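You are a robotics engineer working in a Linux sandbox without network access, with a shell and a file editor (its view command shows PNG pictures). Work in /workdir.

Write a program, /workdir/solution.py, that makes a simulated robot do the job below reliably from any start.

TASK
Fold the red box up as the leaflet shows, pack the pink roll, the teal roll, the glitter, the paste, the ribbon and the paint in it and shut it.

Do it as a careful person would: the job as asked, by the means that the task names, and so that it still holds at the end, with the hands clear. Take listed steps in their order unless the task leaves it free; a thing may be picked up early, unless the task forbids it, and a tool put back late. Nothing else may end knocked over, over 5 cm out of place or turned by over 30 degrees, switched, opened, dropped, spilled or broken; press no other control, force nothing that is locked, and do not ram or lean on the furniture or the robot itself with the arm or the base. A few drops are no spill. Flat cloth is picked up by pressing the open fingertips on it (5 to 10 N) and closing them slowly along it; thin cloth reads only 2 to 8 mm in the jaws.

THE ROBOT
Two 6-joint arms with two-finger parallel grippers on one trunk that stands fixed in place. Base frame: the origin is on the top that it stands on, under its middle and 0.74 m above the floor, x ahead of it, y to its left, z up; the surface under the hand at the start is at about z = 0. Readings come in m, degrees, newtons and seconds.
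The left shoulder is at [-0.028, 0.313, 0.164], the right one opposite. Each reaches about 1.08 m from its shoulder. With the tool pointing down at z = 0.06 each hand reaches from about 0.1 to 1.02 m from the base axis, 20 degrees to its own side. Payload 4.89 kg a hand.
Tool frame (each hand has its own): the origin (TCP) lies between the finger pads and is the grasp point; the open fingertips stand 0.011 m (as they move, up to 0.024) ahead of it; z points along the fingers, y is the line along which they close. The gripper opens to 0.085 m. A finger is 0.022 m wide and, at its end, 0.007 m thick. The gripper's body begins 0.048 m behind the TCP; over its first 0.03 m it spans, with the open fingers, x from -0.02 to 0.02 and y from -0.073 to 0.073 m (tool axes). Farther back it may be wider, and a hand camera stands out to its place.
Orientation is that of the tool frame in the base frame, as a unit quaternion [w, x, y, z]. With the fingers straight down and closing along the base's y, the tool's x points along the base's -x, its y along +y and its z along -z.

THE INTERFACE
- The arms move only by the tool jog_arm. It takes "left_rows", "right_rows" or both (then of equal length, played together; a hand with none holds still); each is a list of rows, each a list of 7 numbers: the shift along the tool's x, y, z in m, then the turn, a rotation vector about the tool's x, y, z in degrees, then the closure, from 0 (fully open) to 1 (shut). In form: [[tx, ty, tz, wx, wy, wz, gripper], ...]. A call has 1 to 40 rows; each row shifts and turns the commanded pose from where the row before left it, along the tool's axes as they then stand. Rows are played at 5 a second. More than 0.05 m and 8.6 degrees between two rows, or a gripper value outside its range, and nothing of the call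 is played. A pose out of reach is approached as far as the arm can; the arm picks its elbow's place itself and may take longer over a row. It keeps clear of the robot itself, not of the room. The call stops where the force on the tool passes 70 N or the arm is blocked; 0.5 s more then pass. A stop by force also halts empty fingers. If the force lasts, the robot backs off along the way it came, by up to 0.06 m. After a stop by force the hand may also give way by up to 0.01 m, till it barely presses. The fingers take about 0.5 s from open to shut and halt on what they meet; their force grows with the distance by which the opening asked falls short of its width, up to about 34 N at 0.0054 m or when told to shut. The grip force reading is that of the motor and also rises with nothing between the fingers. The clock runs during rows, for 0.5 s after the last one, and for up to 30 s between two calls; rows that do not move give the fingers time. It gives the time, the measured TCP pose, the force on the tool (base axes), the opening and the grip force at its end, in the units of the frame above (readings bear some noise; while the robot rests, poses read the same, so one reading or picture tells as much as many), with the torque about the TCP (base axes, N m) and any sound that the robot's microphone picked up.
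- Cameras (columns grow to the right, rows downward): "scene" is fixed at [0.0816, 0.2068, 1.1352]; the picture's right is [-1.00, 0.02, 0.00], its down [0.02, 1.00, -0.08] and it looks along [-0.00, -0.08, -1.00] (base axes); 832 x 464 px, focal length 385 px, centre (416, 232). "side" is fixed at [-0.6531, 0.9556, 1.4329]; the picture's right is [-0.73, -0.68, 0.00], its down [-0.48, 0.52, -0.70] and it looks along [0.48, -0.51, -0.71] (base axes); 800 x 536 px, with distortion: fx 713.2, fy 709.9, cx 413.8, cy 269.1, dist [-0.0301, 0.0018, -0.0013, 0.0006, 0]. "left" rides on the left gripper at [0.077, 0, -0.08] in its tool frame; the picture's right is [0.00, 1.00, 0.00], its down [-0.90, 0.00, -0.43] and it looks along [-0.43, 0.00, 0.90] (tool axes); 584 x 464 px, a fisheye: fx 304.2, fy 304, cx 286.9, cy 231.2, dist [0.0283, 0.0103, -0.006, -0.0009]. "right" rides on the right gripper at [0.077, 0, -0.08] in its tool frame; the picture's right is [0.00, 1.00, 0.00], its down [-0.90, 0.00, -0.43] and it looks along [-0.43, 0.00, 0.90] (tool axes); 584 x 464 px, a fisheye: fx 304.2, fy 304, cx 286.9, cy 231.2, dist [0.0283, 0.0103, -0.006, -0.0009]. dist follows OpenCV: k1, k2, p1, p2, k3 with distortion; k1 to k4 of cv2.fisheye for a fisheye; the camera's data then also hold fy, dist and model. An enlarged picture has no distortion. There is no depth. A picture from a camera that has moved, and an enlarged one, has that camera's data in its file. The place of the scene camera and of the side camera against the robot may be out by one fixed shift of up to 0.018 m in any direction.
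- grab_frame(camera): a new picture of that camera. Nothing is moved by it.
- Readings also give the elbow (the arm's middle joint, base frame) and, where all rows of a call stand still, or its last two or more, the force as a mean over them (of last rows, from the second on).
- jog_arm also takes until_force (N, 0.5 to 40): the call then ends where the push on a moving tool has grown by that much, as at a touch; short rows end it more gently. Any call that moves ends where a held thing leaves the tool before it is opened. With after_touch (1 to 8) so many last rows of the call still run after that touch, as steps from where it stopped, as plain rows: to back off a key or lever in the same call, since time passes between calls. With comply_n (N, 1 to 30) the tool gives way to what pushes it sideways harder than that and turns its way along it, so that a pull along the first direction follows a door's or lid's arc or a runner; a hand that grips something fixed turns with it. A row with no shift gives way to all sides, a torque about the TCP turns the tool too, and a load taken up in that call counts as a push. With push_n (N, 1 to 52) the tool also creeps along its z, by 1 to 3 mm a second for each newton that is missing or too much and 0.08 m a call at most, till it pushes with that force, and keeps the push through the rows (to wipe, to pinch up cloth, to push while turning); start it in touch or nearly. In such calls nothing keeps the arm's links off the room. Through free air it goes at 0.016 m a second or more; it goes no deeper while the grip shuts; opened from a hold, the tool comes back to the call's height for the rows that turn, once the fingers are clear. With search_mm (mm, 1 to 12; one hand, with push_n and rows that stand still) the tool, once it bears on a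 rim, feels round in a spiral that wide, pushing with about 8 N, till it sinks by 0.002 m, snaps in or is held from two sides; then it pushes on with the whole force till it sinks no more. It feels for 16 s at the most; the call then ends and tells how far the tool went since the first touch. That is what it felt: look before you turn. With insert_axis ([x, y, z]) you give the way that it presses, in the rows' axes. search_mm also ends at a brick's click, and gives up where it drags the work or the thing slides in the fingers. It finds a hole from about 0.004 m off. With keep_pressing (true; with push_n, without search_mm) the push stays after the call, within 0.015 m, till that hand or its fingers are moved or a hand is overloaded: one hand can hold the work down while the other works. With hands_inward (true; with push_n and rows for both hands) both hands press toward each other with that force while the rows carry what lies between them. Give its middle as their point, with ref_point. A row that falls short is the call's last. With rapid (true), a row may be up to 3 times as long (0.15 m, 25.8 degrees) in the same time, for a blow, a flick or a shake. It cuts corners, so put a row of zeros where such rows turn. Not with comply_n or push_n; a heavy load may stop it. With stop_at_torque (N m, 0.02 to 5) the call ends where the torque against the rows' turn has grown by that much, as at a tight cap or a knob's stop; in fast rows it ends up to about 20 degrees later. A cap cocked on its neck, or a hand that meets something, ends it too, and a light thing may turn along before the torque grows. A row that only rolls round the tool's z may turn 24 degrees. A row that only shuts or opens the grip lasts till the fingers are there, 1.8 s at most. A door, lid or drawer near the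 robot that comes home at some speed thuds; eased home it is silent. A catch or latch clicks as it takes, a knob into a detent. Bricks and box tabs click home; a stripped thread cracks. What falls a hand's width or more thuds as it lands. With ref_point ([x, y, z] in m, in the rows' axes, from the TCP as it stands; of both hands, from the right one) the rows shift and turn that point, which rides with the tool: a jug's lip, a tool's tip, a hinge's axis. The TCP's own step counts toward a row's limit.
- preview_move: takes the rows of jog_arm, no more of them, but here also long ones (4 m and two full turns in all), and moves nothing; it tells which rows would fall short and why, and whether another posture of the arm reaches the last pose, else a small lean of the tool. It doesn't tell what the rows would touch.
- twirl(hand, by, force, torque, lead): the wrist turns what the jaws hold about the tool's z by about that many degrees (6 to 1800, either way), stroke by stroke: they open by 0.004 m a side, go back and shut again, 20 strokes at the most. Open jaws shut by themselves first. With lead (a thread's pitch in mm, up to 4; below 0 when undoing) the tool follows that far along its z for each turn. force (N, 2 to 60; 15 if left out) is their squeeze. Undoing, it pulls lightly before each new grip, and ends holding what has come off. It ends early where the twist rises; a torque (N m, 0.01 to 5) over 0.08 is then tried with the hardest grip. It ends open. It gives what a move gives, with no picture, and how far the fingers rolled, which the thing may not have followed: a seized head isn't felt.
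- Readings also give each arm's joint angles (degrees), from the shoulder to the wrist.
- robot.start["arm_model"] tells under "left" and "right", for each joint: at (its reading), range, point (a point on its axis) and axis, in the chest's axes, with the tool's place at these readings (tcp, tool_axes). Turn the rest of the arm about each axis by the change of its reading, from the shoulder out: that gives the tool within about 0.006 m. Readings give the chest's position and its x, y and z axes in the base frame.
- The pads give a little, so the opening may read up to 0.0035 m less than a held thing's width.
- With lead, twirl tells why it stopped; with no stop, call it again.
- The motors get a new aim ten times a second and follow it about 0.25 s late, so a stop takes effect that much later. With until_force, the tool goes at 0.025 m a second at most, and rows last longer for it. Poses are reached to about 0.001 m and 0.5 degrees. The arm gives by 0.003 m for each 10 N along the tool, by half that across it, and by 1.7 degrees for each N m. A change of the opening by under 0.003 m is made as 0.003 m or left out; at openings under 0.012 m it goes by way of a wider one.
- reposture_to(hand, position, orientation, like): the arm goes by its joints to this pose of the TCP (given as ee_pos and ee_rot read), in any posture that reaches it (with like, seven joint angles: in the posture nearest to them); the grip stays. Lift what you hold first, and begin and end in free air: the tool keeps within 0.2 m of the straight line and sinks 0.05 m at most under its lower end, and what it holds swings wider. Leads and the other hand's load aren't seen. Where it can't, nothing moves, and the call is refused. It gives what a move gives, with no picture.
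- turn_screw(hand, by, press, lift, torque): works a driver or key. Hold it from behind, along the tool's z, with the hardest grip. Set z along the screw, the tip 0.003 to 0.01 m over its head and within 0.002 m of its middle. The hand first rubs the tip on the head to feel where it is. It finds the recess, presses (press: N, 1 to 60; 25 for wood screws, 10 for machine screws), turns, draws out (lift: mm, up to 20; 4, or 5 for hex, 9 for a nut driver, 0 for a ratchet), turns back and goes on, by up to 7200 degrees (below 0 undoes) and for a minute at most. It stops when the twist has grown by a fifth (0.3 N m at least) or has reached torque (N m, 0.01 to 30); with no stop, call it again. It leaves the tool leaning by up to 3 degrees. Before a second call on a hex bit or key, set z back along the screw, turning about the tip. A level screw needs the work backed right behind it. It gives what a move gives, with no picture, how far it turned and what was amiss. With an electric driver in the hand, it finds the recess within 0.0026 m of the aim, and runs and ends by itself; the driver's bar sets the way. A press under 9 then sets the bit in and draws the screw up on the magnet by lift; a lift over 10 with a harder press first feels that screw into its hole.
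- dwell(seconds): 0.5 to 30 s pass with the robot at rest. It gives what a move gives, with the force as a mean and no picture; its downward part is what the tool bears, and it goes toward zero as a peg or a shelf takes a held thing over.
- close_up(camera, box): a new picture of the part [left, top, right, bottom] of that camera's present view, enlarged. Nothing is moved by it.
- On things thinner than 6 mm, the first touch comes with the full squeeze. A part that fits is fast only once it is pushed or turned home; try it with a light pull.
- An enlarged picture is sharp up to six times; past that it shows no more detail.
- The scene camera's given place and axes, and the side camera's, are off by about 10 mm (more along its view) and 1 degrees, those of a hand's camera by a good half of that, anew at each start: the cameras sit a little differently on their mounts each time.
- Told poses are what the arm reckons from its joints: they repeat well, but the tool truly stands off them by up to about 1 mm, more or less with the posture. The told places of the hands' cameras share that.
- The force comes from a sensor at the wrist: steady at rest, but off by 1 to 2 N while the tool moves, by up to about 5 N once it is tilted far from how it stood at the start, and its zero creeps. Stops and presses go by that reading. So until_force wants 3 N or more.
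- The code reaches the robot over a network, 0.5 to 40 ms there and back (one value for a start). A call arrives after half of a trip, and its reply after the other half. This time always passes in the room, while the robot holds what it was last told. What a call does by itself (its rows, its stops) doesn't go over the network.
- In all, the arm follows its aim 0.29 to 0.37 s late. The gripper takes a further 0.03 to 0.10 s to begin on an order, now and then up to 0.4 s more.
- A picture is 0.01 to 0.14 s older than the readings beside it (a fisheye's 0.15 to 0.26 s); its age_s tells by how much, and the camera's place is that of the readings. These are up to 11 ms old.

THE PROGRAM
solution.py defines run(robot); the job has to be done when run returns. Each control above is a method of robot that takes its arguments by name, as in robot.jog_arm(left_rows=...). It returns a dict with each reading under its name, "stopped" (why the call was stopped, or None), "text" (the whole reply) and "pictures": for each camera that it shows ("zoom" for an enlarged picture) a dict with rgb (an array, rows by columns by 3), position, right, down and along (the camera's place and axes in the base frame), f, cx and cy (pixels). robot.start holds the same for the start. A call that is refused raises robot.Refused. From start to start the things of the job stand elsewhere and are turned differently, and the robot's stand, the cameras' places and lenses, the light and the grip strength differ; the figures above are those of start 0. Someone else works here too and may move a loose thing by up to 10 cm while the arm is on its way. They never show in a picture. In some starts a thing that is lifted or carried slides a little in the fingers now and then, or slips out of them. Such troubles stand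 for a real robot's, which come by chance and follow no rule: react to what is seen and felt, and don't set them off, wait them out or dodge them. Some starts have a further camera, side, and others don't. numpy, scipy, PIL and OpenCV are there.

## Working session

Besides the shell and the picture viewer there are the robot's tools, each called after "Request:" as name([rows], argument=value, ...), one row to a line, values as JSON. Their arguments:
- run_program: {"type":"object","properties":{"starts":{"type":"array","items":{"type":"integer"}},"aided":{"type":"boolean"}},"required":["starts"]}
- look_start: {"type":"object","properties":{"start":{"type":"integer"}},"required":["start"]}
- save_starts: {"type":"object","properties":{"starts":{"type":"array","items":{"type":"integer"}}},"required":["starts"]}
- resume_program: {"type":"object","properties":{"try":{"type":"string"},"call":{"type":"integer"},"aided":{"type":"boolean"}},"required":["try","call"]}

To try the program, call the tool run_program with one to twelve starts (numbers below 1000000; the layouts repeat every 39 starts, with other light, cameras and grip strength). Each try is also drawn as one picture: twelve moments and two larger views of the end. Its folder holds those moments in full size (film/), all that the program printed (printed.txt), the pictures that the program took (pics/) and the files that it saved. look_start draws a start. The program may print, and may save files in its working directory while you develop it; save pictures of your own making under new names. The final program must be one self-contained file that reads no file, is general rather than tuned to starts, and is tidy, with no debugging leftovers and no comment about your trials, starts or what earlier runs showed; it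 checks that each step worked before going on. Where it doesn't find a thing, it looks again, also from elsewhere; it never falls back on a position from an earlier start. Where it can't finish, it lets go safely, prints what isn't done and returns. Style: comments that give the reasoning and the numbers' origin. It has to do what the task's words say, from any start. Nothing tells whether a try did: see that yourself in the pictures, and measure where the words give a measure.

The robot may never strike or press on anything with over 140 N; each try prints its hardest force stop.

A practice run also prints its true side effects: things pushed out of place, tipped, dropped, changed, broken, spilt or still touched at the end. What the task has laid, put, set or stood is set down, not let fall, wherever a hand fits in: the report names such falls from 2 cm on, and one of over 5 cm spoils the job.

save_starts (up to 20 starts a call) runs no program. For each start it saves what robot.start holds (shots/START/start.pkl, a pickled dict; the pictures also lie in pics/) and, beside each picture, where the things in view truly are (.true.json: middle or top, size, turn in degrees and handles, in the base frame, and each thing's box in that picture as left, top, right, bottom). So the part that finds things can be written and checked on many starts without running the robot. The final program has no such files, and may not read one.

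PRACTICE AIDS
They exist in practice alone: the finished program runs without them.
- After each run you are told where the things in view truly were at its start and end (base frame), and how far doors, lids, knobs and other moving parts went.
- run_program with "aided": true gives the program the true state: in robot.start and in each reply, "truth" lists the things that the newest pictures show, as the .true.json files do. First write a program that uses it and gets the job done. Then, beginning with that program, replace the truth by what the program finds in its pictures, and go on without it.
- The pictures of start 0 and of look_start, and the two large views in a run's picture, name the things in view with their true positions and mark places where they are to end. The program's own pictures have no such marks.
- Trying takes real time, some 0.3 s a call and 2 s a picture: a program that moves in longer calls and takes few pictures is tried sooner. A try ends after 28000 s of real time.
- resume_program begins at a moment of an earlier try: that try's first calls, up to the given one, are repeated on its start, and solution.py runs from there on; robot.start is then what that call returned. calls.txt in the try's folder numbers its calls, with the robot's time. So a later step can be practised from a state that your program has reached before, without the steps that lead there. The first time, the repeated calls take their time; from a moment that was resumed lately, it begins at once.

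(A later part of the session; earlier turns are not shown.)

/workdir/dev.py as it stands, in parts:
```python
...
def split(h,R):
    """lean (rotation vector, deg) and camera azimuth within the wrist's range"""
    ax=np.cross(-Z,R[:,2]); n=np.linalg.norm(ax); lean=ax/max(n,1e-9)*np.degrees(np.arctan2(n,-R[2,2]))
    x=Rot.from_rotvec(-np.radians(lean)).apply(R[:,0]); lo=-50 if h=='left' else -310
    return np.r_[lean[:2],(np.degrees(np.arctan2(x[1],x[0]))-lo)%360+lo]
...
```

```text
truly, at the start (base frame, m): red box middle [0.169, 0.085, 0.002], turned -97.0 degrees; roll middle [0.066, -0.147, 0.017], turned -91.0 degrees; red box inside top [0.17, 0.085, 0.003], turned -97.0 degrees; roll middle [0.064, -0.223, 0.017], turned -91.0 degrees; glitter middle [0.138, -0.148, 0.018], turned -91.0 degrees; paste middle [0.136, -0.224, 0.018], turned -91.0 degrees; ribbon middle [0.21, -0.15, 0.017], turned -91.0 degrees; paint middle [0.208, -0.226, 0.017], turned -91.0 degrees; red box right lid wing middle [0.347, -0.039, 0.002], turned to 0.0 degrees (shut 90.0, open 0.0); red box lid middle [0.356, 0.062, 0.002], turned to 0.0 degrees (shut 90.0, open 0.0); red box lid flap middle [0.443, 0.052, 0.002], turned to 0.0 degrees (shut 90.0, open 0.0); red box right back ear middle [0.251, -0.038, 0.002], turned to 0.0 degrees (shut 90.0, open 0.0); red box back wall middle [0.265, 0.073, 0.002], turned to -0.0 degrees (shut 90.0, open 0.0); red box left lid wing middle [0.372, 0.162, 0.002], turned to 0.0 degrees (shut 90.0, open 0.0); crimper leaflet middle [0.634, -0.15, 0.633], turned -90.0 degrees; red box right side middle [0.155, -0.027, 0.002], turned to -0.0 degrees (shut 90.0, open 0.0)
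truly, at the end (base frame, m): red box middle [0.262, 0.063, 0.002], turned -98.0 degrees; roll middle [0.273, 0.119, 0.012], turned -129.0 degrees; red box inside top [0.264, 0.062, 0.003], turned -98.0 degrees; roll middle [0.257, 0.004, 0.012], turned -54.0 degrees; glitter middle [0.23, 0.094, 0.013], turned -85.0 degrees; paste middle [0.224, 0.038, 0.013], turned -85.0 degrees; ribbon middle [0.309, 0.088, 0.012], turned -86.0 degrees; paint middle [0.302, 0.027, 0.012], turned -99.0 degrees; red box right lid wing middle [0.255, -0.02, 0.032], turned to 87.9 degrees (shut 90.0, open 0.0); red box right side middle [0.25, -0.023, 0.027], turned to 89.5 degrees (shut 90.0, open 0.0); red box right back ear middle [0.322, -0.005, 0.027], turned to 89.6 degrees (shut 90.0, open 0.0); red box wall top middle [0.194, 0.072, 0.053], turned to 83.7 degrees (shut 90.0, open 0.0); red box lid middle [0.269, 0.062, 0.051], turned to 93.5 degrees (shut 90.0, open 0.0); red box right front ear middle [0.186, 0.015, 0.027], turned to 89.6 degrees (shut 90.0, open 0.0); red box back wall middle [0.334, 0.052, 0.027], turned to 87.6 degrees (shut 90.0, open 0.0); red box lid flap middle [0.202, 0.071, 0.029], turned to 85.1 degrees (shut 90.0, open 0.0)
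truly, parts that move: red box right lid wing turns from 90 (shut) to 0 (open) degrees: 0 at the start, 0 to 152 on the way, 87.9 at the end; red box lid turns from 90 (shut) to 0 (open) degrees: 0 at the start, -2.4 to 93.6 on the way, 93.5 at the end; red box lid flap turns from 90 (shut) to 0 (open) degrees: 0 at the start, -25.9 to 98.9 on the way, 85.1 at the end; red box right back ear turns from 90 (shut) to 0 (open) degrees: 0 at the start, -9.7 to 153.6 on the way, 89.6 at the end; red box back wall turns from 90 (shut) to 0 (open) degrees: -0 at the start, -0 to 87.6 on the way, 87.6 at the end; red box left lid wing turns from 90 (shut) to 0 (open) degrees: 0 at the start, 0 to 151.7 on the way, 87.9 at the end; red box right side turns from 90 (shut) to 0 (open) degrees: -0 at the start, -0 to 139.3 on the way, 89.5 at the end; red box left back ear turns from 90 (shut) to 0 (open) degrees: 0 at the start, -0.5 to 154.8 on the way, 87.6 at the end
The box is folded, packed and shut.

start 77: the program ran to its end; ended at 533 s after 250 calls; force stops 1, the hardest at 70 N; side effects: none; picture: runs/065_start77/film.png
truly, at the start (base frame, m): red box middle [0.174, 0.103, 0.002], turned -104.0 degrees; roll middle [0.048, -0.142, 0.017], turned -90.0 degrees; red box inside top [0.176, 0.102, 0.003], turned -104.0 degrees; roll middle [0.048, -0.218, 0.017], turned -90.0 degrees; glitter middle [0.12, -0.142, 0.018], turned -90.0 degrees; paste middle [0.12, -0.218, 0.018], turned -90.0 degrees; ribbon middle [0.192, -0.142, 0.017], turned -90.0 degrees; paint middle [0.192, -0.218, 0.017], turned -90.0 degrees; red box lid flap middle [0.443, 0.037, 0.002], turned to 0.0 degrees (shut 90.0, open 0.0); crimper leaflet middle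 [0.634, -0.15, 0.633], turned -90.0 degrees; red box lid middle [0.358, 0.058, 0.002], turned to 0.0 degrees (shut 90.0, open 0.0); red box right lid wing middle [0.337, -0.041, 0.002], turned to 0.0 degrees (shut 90.0, open 0.0); red box left lid wing middle [0.385, 0.156, 0.002], turned to 0.0 degrees (shut 90.0, open 0.0); red box back wall middle [0.269, 0.08, 0.002], turned to -0.0 degrees (shut 90.0, open 0.0); red box right back ear middle [0.242, -0.029, 0.002], turned to 0.0 degrees (shut 90.0, open 0.0); red box left back ear middle [0.294, 0.189, 0.002], turned to 0.0 degrees (shut 90.0, open 0.0)
truly, at the end (base frame, m): red box middle [0.263, 0.061, 0.002], turned -98.0 degrees; roll middle [0.271, 0.117, 0.012], turned -143.0 degrees; red box inside top [0.264, 0.061, 0.003], turned -98.0 degrees; roll middle [0.255, 0.006, 0.012], turned -37.0 degrees; glitter middle [0.233, 0.095, 0.013], turned -86.0 degrees; paste middle [0.224, 0.039, 0.013], turned -83.0 degrees; ribbon middle [0.311, 0.09, 0.012], turned -84.0 degrees; paint middle [0.304, 0.029, 0.012], turned -97.0 degrees; red box right lid wing middle [0.256, -0.022, 0.03], turned to 88.0 degrees (shut 90.0, open 0.0); red box right side middle [0.251, -0.025, 0.027], turned to 89.7 degrees (shut 90.0, open 0.0); red box right back ear middle [0.322, -0.006, 0.027], turned to 89.6 degrees (shut 90.0, open 0.0); red box wall top middle [0.195, 0.07, 0.053], turned to 83.3 degrees (shut 90.0, open 0.0); red box lid middle [0.27, 0.06, 0.05], turned to 94.7 degrees (shut 90.0, open 0.0); red box right front ear middle [0.187, 0.014, 0.027], turned to 89.6 degrees (shut 90.0, open 0.0); red box back wall middle [0.335, 0.051, 0.027], turned to 87.7 degrees (shut 90.0, open 0.0); red box inner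 wall middle [0.198, 0.07, 0.028], turned to 97.1 degrees (shut 90.0, open 0.0)
truly, parts that move: red box lid flap turns from 90 (shut) to 0 (open) degrees: 0 at the start, -26.1 to 99.5 on the way, 83.7 at the end; red box lid turns from 90 (shut) to 0 (open) degrees: 0 at the start, -0.8 to 94.7 on the way, 94.7 at the end; red box right lid wing turns from 90 (shut) to 0 (open) degrees: 0 at the start, 0 to 152.3 on the way, 88 at the end; red box left lid wing turns from 90 (shut) to 0 (open) degrees: 0 at the start, 0 to 151.7 on the way, 87.7 at the end; red box back wall turns from 90 (shut) to 0 (open) degrees: -0 at the start, -0 to 87.7 on the way, 87.7 at the end; red box right back ear turns from 90 (shut) to 0 (open) degrees: 0 at the start, -16.8 to 152.1 on the way, 89.6 at the end; red box left back ear turns from 90 (shut) to 0 (open) degrees: 0 at the start, -0.5 to 155.8 on the way, 88 at the end; red box right side turns from 90 (shut) to 0 (open) degrees: -0 at the start, -0 to 142.3 on the way, 89.7 at the end
trying again: an arm was stopped: stopped in row 3 (left hand): the force on the tool passed its limit at 70 N (the readings are from after the stop); the commanded pose is now the measured one
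The box is folded, packed and shut.

start 78: the program ran to its end; ended at 533 s after 245 calls; force stops 0; side effects: none; picture: runs/065_start78/film.png
truly, at the start (base frame, m): red box middle [0.173, 0.063, 0.002], turned -88.0 degrees; roll middle [0.048, -0.142, 0.017], turned -90.0 degrees; red box inside top [0.175, 0.063, 0.003], turned -88.0 degrees; roll middle [0.048, -0.218, 0.017], turned -90.0 degrees; glitter middle [0.12, -0.142, 0.018], turned -90.0 degrees; paste middle [0.12, -0.218, 0.018], turned -90.0 degrees; ribbon middle [0.192, -0.142, 0.017], turned -90.0 degrees; paint middle [0.192, -0.218, 0.017], turned -90.0 degrees; crimper leaflet middle [0.634, -0.15, 0.633], turned -90.0 degrees; red box right lid wing middle [0.369, -0.03, 0.002], turned to 0.0 degrees (shut 90.0, open 0.0); red box right back ear middle [0.274, -0.045, 0.002], turned to 0.0 degrees (shut 90.0, open 0.0); red box lid middle [0.362, 0.071, 0.002], turned to 0.0 degrees (shut 90.0, open 0.0); red box lid flap middle [0.449, 0.074, 0.002], turned to 0.0 degrees (shut 90.0, open 0.0); board of kit goods middle [0.12, -0.18, 0.004], turned -90.0 degrees; red box back wall middle [0.27, 0.067, 0.002], turned to -0.0 degrees (shut 90.0, open 0.0); red box right side middle [0.178, -0.049, 0.002], turned to -0.0 degrees (shut 90.0, open 0.0)
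truly, at the end (base frame, m): red box middle [0.262, 0.061, 0.002], turned -99.0 degrees; roll middle [0.254, 0.004, 0.012], turned -38.0 degrees; paint middle [0.301, 0.028, 0.012], turned -98.0 degrees; red box right lid wing middle [0.254, -0.021, 0.031], turned to 87.9 degrees (shut 90.0, open 0.0); red box right side middle [0.249, -0.024, 0.027], turned to 89.6 degrees (shut 90.0, open 0.0); red box right back ear middle [0.321, -0.007, 0.027], turned to 89.5 degrees (shut 90.0, open 0.0); red box wall top middle [0.194, 0.072, 0.053], turned to 87.7 degrees (shut 90.0, open 0.0); red box lid middle [0.269, 0.06, 0.05], turned to 94.2 degrees (shut 90.0, open 0.0); red box back wall middle [0.333, 0.05, 0.027], turned to 87.6 degrees (shut 90.0, open 0.0); red box lid flap middle [0.202, 0.07, 0.027], turned to 85.5 degrees (shut 90.0, open 0.0); red box inner wall middle [0.198, 0.071, 0.028], turned to 91.5 degrees (shut 90.0, open 0.0); red box left front ear middle [0.203, 0.128, 0.027], turned to 89.6 degrees (shut 90.0, open 0.0); red box left lid wing middle [0.279, 0.142, 0.031], turned to 88.1 degrees (shut 90.0, open 0.0); red box front wall middle [0.191, 0.072, 0.027], turned to 89.4 degrees (shut 90.0, open 0.0); red box left side middle [0.275, 0.147, 0.027], turned to 89.6 degrees (shut 90.0, open 0.0); board of kit goods middle [0.12, -0.18, 0.004], turned -90.0 degrees
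truly, parts that move: red box right lid wing turns from 90 (shut) to 0 (open) degrees: 0 at the start, 0 to 152 on the way, 87.9 at the end; red box right back ear turns from 90 (shut) to 0 (open) degrees: 0 at the start, -13 to 152.8 on the way, 89.5 at the end; red box lid turns from 90 (shut) to 0 (open) degrees: 0 at the start, -0.4 to 94.2 on the way, 94.2 at the end; red box lid flap turns from 90 (shut) to 0 (open) degrees: 0 at the start, -26.6 to 99.2 on the way, 85.5 at the end; red box back wall turns from 90 (shut) to 0 (open) degrees: -0 at the start, -0 to 87.6 on the way, 87.6 at the end; red box right side turns from 90 (shut) to 0 (open) degrees: -0 at the start, -0 to 140.9 on the way, 89.6 at the end; red box left back ear turns from 90 (shut) to 0 (open) degrees: 0 at the start, -0.5 to 153.6 on the way, 87.2 at the end; red box left lid wing turns from 90 (shut) to 0 (open) degrees: 0 at the start, 0 to 152.3 on the way, 88.1 at the end
The box is folded, packed and shut.

start 79: the program ran to its end; ended at 520 s after 243 calls; force stops 0; side effects: none; picture: runs/065_start79/film.png
truly, at the start (base frame, m): red box middle [0.154, 0.068, 0.002], turned -105.0 degrees; roll middle [0.065, -0.15, 0.017], turned -89.0 degrees; red box inside top [0.156, 0.067, 0.003], turned -105.0 degrees; roll middle [0.066, -0.226, 0.017], turned -89.0 degrees; glitter middle [0.137, -0.149, 0.018], turned -89.0 degrees; paste middle [0.138, -0.225, 0.018], turned -89.0 degrees; ribbon middle [0.209, -0.148, 0.017], turned -89.0 degrees; paint middle [0.21, -0.224, 0.017], turned -89.0 degrees; crimper leaflet middle [0.634, -0.15, 0.633], turned -90.0 degrees; red box lid flap middle [0.422, -0.003, 0.002], turned to 0.0 degrees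 (shut 90.0, open 0.0); red box right lid wing middle [0.314, -0.08, 0.002], turned to 0.0 degrees (shut 90.0, open 0.0); red box lid middle [0.337, 0.019, 0.002], turned to 0.0 degrees (shut 90.0, open 0.0); red box right back ear middle [0.219, -0.065, 0.002], turned to 0.0 degrees (shut 90.0, open 0.0); red box back wall middle [0.248, 0.043, 0.002], turned to -0.0 degrees (shut 90.0, open 0.0); red box left lid wing middle [0.366, 0.116, 0.002], turned to 0.0 degrees (shut 90.0, open 0.0); board of kit goods middle [0.137, -0.187, 0.004], turned -89.0 degrees
truly, at the end (base frame, m): red box middle [0.262, 0.061, 0.002], turned -98.0 degrees; roll middle [0.271, 0.115, 0.012], turned -127.0 degrees; red box inside top [0.264, 0.061, 0.003], turned -98.0 degrees; roll middle [0.254, 0.004, 0.012], turned -69.0 degrees; glitter middle [0.233, 0.095, 0.013], turned -83.0 degrees; paste middle [0.225, 0.039, 0.013], turned -82.0 degrees; ribbon middle [0.31, 0.088, 0.012], turned -83.0 degrees; paint middle [0.306, 0.028, 0.012], turned -98.0 degrees; red box right lid wing middle [0.255, -0.022, 0.031], turned to 88.0 degrees (shut 90.0, open 0.0); red box right side middle [0.25, -0.025, 0.027], turned to 89.6 degrees (shut 90.0, open 0.0); red box right back ear middle [0.322, -0.007, 0.027], turned to 89.6 degrees (shut 90.0, open 0.0); red box wall top middle [0.195, 0.071, 0.053], turned to 83.5 degrees (shut 90.0, open 0.0); red box lid middle [0.269, 0.06, 0.05], turned to 94.5 degrees (shut 90.0, open 0.0); red box right front ear middle [0.186, 0.014, 0.027], turned to 89.6 degrees (shut 90.0, open 0.0); red box back wall middle [0.334, 0.05, 0.027], turned to 87.7 degrees (shut 90.0, open 0.0); red box inner wall middle [0.198, 0.07, 0.028], turned to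 96.3 degrees (shut 90.0, open 0.0)
truly, parts that move: red box lid flap turns from 90 (shut) to 0 (open) degrees: 0 at the start, -26.6 to 98.8 on the way, 84.5 at the end; red box right lid wing turns from 90 (shut) to 0 (open) degrees: 0 at the start, 0 to 152.5 on the way, 88 at the end; red box lid turns from 90 (shut) to 0 (open) degrees: 0 at the start, -0.3 to 94.6 on the way, 94.5 at the end; red box right back ear turns from 90 (shut) to 0 (open) degrees: 0 at the start, -13.6 to 153.3 on the way, 89.6 at the end; red box back wall turns from 90 (shut) to 0 (open) degrees: -0 at the start, -0 to 87.7 on the way, 87.7 at the end; red box left lid wing turns from 90 (shut) to 0 (open) degrees: 0 at the start, 0 to 152.2 on the way, 88.1 at the end; red box left back ear turns from 90 (shut) to 0 (open) degrees: 0 at the start, -0.6 to 153.9 on the way, 87.2 at the end; red box right side turns from 90 (shut) to 0 (open) degrees: -0 at the start, -0 to 141.2 on the way, 89.6 at the end
The box is folded, packed and shut.

start 80: the program ran to its end; ended at 521 s after 247 calls; force stops 0; side effects: none; picture: runs/065_start80/film.png
truly, at the start (base frame, m): red box middle [0.167, 0.075, 0.002], turned -98.0 degrees; roll middle [0.053, -0.163, 0.017], turned -77.0 degrees; red box inside top [0.169, 0.075, 0.003], turned -98.0 degrees; roll middle [0.069, -0.238, 0.017], turned -77.0 degrees; glitter middle [0.123, -0.148, 0.018], turned -77.0 degrees; paste middle [0.14, -0.222, 0.018], turned -77.0 degrees; ribbon middle [0.193, -0.132, 0.017], turned -77.0 degrees; paint middle [0.21, -0.206, 0.017], turned -77.0 degrees; crimper leaflet middle [0.634, -0.15, 0.633], turned -90.0 degrees; red box right lid wing middle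 [0.344, -0.051, 0.002], turned to 0.0 degrees (shut 90.0, open 0.0); red box lid middle [0.355, 0.049, 0.002], turned to 0.0 degrees (shut 90.0, open 0.0); red box lid flap middle [0.441, 0.038, 0.002], turned to 0.0 degrees (shut 90.0, open 0.0); red box right back ear middle [0.248, -0.049, 0.002], turned to 0.0 degrees (shut 90.0, open 0.0); red box back wall middle [0.264, 0.062, 0.002], turned to -0.0 degrees (shut 90.0, open 0.0); red box left lid wing middle [0.371, 0.149, 0.002], turned to 0.0 degrees (shut 90.0, open 0.0); board of kit goods middle [0.131, -0.185, 0.004], turned -77.0 degrees
truly, at the end (base frame, m): red box middle [0.263, 0.06, 0.002], turned -98.0 degrees; roll middle [0.273, 0.116, 0.012], turned -129.0 degrees; red box inside top [0.265, 0.06, 0.003], turned -98.0 degrees; glitter middle [0.233, 0.094, 0.013], turned -71.0 degrees; ribbon middle [0.31, 0.089, 0.012], turned -70.0 degrees; paint middle [0.303, 0.028, 0.012], turned -97.0 degrees; red box right lid wing middle [0.256, -0.023, 0.031], turned to 87.9 degrees (shut 90.0, open 0.0); red box right side middle [0.251, -0.026, 0.027], turned to 89.5 degrees (shut 90.0, open 0.0); red box right back ear middle [0.323, -0.007, 0.027], turned to 89.5 degrees (shut 90.0, open 0.0); red box wall top middle [0.196, 0.07, 0.053], turned to 85.3 degrees (shut 90.0, open 0.0); red box lid middle [0.27, 0.059, 0.051], turned to 94.0 degrees (shut 90.0, open 0.0); red box back wall middle [0.335, 0.049, 0.027], turned to 87.6 degrees (shut 90.0, open 0.0); red box right front ear middle [0.187, 0.013, 0.027], turned to 89.6 degrees (shut 90.0, open 0.0); red box lid flap middle [0.204, 0.069, 0.028], turned to 85.7 degrees (shut 90.0, open 0.0); red box inner wall middle [0.199, 0.069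, 0.028], turned to 93.9 degrees (shut 90.0, open 0.0); red box left lid wing middle [0.28, 0.141, 0.031], turned to 88.1 degrees (shut 90.0, open 0.0)
truly, parts that move: red box right lid wing turns from 90 (shut) to 0 (open) degrees: 0 at the start, -0.1 to 152 on the way, 87.9 at the end; red box lid turns from 90 (shut) to 0 (open) degrees: 0 at the start, -1 to 94 on the way, 94 at the end; red box lid flap turns from 90 (shut) to 0 (open) degrees: 0 at the start, -26.2 to 99.3 on the way, 85.7 at the end; red box right back ear turns from 90 (shut) to 0 (open) degrees: 0 at the start, -17.1 to 152.1 on the way, 89.5 at the end; red box back wall turns from 90 (shut) to 0 (open) degrees: -0 at the start, -0 to 87.6 on the way, 87.6 at the end; red box left lid wing turns from 90 (shut) to 0 (open) degrees: 0 at the start, 0 to 152.4 on the way, 88.1 at the end; red box right side turns from 90 (shut) to 0 (open) degrees: -0 at the start, -0 to 142.4 on the way, 89.5 at the end; red box left back ear turns from 90 (shut) to 0 (open) degrees: 0 at the start, -0.6 to 154.3 on the way, 87.3 at the end
The box is folded, packed and shut.

start 81: the program ran to its end; ended at 511 s after 242 calls; force stops 0; side effects: none; picture: runs/065_start81/film.png
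truly, at the start (base frame, m): red box middle [0.184, 0.071, 0.002], turned -91.0 degrees; roll middle [0.048, -0.142, 0.017], turned -90.0 degrees; red box inside top [0.186, 0.071, 0.003], turned -91.0 degrees; roll middle [0.048, -0.218, 0.017], turned -90.0 degrees; glitter middle [0.12, -0.142, 0.018], turned -90.0 degrees; paste middle [0.12, -0.218, 0.018], turned -90.0 degrees; ribbon middle [0.192, -0.142, 0.017], turned -90.0 degrees; paint middle [0.192, -0.218, 0.017], turned -90.0 degrees; red box right lid wing middle [0.374, -0.034, 0.002], turned to 0.0 degrees (shut 90.0, open 0.0); red box right back ear middle [0.278, -0.043, 0.002], turned to 0.0 degrees (shut 90.0, open 0.0); red box lid middle [0.373, 0.067, 0.002], turned to 0.0 degrees (shut 90.0, open 0.0); red box lid flap middle [0.46, 0.065, 0.002], turned to 0.0 degrees (shut 90.0, open 0.0); red box back wall middle [0.281, 0.069, 0.002], turned to -0.0 degrees (shut 90.0, open 0.0); red box right side middle [0.181, -0.041, 0.002], turned to -0.0 degrees (shut 90.0, open 0.0); red box left lid wing middle [0.378, 0.168, 0.002], turned to 0.0 degrees (shut 90.0, open 0.0); crimper leaflet middle [0.634, -0.15, 0.633], turned -90.0 degrees
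truly, at the end (base frame, m): red box middle [0.262, 0.062, 0.002], turned -98.0 degrees; roll middle [0.273, 0.117, 0.012], turned -143.0 degrees; red box inside top [0.264, 0.061, 0.003], turned -98.0 degrees; roll middle [0.257, 0.003, 0.012], turned -37.0 degrees; glitter middle [0.229, 0.094, 0.013], turned -83.0 degrees; paste middle [0.222, 0.037, 0.013], turned -84.0 degrees; ribbon middle [0.308, 0.089, 0.012], turned -85.0 degrees; paint middle [0.301, 0.027, 0.012], turned -98.0 degrees; red box right lid wing middle [0.255, -0.021, 0.03], turned to 88.0 degrees (shut 90.0, open 0.0); red box right side middle [0.25, -0.024, 0.027], turned to 89.7 degrees (shut 90.0, open 0.0); red box right back ear middle [0.322, -0.005, 0.027], turned to 89.5 degrees (shut 90.0, open 0.0); red box wall top middle [0.194, 0.071, 0.053], turned to 82.6 degrees (shut 90.0, open 0.0); red box lid middle [0.269, 0.061, 0.049], turned to 95.0 degrees (shut 90.0, open 0.0); red box right front ear middle [0.186, 0.014, 0.027], turned to 89.6 degrees (shut 90.0, open 0.0); red box back wall middle [0.334, 0.051, 0.027], turned to 87.7 degrees (shut 90.0, open 0.0); red box inner wall middle [0.198, 0.071, 0.028], turned to 97.2 degrees (shut 90.0, open 0.0)
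truly, parts that move: red box right lid wing turns from 90 (shut) to 0 (open) degrees: 0 at the start, 0 to 152.1 on the way, 88 at the end; red box right back ear turns from 90 (shut) to 0 (open) degrees: 0 at the start, -11.6 to 154.9 on the way, 89.5 at the end; red box lid turns from 90 (shut) to 0 (open) degrees: 0 at the start, -0.3 to 95 on the way, 95 at the end; red box lid flap turns from 90 (shut) to 0 (open) degrees: 0 at the start, -26.6 to 99.6 on the way, 84 at the end; red box back wall turns from 90 (shut) to 0 (open) degrees: -0 at the start, -0 to 87.7 on the way, 87.7 at the end; red box right side turns from 90 (shut) to 0 (open) degrees: -0 at the start, -0 to 140.2 on the way, 89.7 at the end; red box left lid wing turns from 90 (shut) to 0 (open) degrees: 0 at the start, 0 to 152 on the way, 87.9 at the end; red box left back ear turns from 90 (shut) to 0 (open) degrees: 0 at the start, -4.4 to 152 on the way, 86.2 at the end
The box is folded, packed and shut.
```

```bash
cd /workdir; cp solution.py final_065.py; cat > /tmp/chk.py <<'E'
import sys,glob,json,numpy as np,cv2
run=sys.argv[1]; rows=[]
for d in sorted(glob.glob('/workdir/runs/%s_start*'%run),key=lambda d:int(d.split('start')[1])):
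    L=sorted(glob.glob(d+'/pics/*_left.png'))
    def crop(f,box):
        im=cv2.imread(f); return cv2.resize(im[box[1]:box[3],box[0]:box[2]],(230,200),interpolation=cv2.INTER_AREA)
    a=crop(L[-3],(130,60,460,350)); b=crop(L[-1],(150,60,440,310))
    cv2.putText(a,d.split('start')[1],(4,18),0,0.6,(0,255,255),2); rows.append(np.hstack([a,b]))
while len(rows)%3: rows.append(0*rows[0])
cv2.imwrite('/tmp/chk.png',np.vstack([np.hstack(rows[i:i+3]) for i in range(0,len(rows),3)]))
E
python3 /tmp/chk.py 065; head -40 runs/065_start77/calls.txt | tr '\n' ';'; echo; grep -n -i "stop" runs/065_start77/calls.txt | head
```

```text
1 4.7 s jog_arm;2 4.7 s grab_frame;3 11.0 s jog_arm;4 11.0 s grab_frame;5 11.1 s grab_frame;6 13.2 s jog_arm;7 13.2 s grab_frame;8 13.3 s grab_frame;9 15.8 s jog_arm;10 16.9 s jog_arm;11 19.7 s jog_arm;12 24.7 s jog_arm;13 24.7 s grab_frame;14 32.0 s jog_arm;15 32.0 s grab_frame;16 32.0 s grab_frame;17 34.6 s jog_arm;18 39.7 s jog_arm;19 41.7 s jog_arm;20 41.7 s grab_frame;21 41.7 s grab_frame;22 47.2 s jog_arm;23 47.2 s grab_frame;24 47.2 s grab_frame;25 50.3 s jog_arm;26 51.1 s jog_arm;27 53.1 s jog_arm;28 55.1 s jog_arm;29 56.4 s jog_arm;30 57.6 s jog_arm;31 58.8 s jog_arm;32 60.0 s jog_arm;33 62.6 s jog_arm;34 66.1 s jog_arm;35 70.6 s dwell;36 72.4 s jog_arm;37 74.4 s jog_arm;38 74.4 s grab_frame;39 74.5 s grab_frame;40 80.9 s jog_arm;
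```

View /tmp/chk.png

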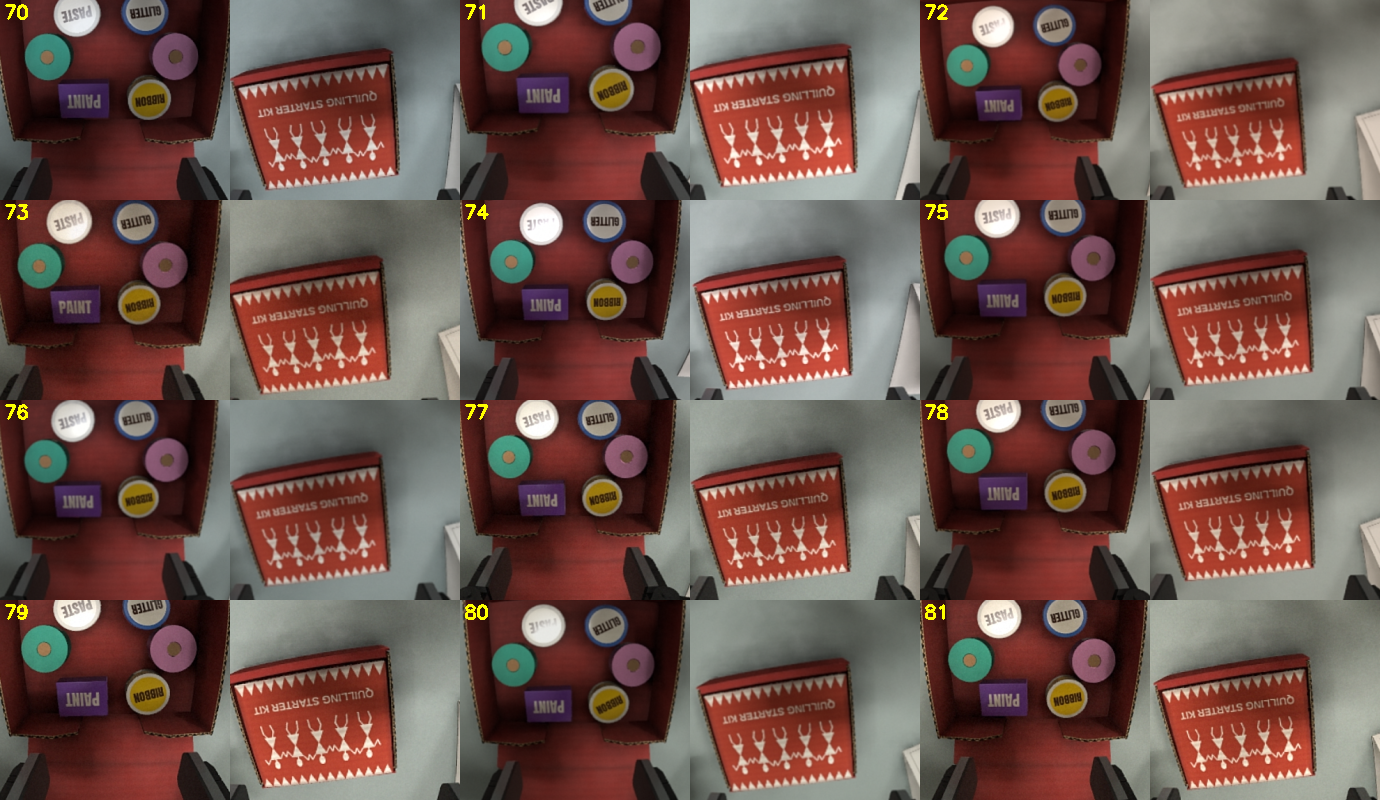

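```bash
cd /workdir && cmp solution.py final_065.py && echo same && wc -l solution.py && python3 -m py_compile solution.py && echo compiles && grep -nE "open\(|pickle|truth|imwrite|\.save\(|np\.load|start [0-9]+|trial|debug" solution.py | head; ls -d */ | head -30; ls -d tries/*065* runs/*065* 2>/dev/null | head -20
```

```text
same
1398 solution.py
compiles
__pycache__/
bak51/
bak54/
bak63/
pics/
runs/
shots/
start0/
runs/065_start70
runs/065_start71
runs/065_start72
runs/065_start73
runs/065_start74
runs/065_start75
runs/065_start76
runs/065_start77
runs/065_start78
runs/065_start79
runs/065_start80
runs/065_start81
```

```bash
cd /workdir && for d in $(find . -maxdepth 3 -type d -path '*065*77*' | head -1); do echo $d; ls $d; head -25 $d/calls.txt; echo ----; head -40 $d/printed.txt; done
```

```text
./runs/065_start77
calls.txt
film
film.png
pics
printed.txt
solution.py
1 4.7 s jog_arm
2 4.7 s grab_frame
3 11.0 s jog_arm
4 11.0 s grab_frame
5 11.1 s grab_frame
6 13.2 s jog_arm
7 13.2 s grab_frame
8 13.3 s grab_frame
9 15.8 s jog_arm
10 16.9 s jog_arm
11 19.7 s jog_arm
12 24.7 s jog_arm
13 24.7 s grab_frame
14 32.0 s jog_arm
15 32.0 s grab_frame
16 32.0 s grab_frame
17 34.6 s jog_arm
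18 39.7 s jog_arm
19 41.7 s jog_arm
20 41.7 s grab_frame
21 41.7 s grab_frame
22 47.2 s jog_arm
23 47.2 s grab_frame
24 47.2 s grab_frame
25 50.3 s jog_arm
----
trying again: an arm was stopped: stopped in row 3 (left hand): the force on the tool passed its limit at 70 N (the readings are from after the stop); the commanded pose is now the measured one
The box is folded, packed and shut.
```

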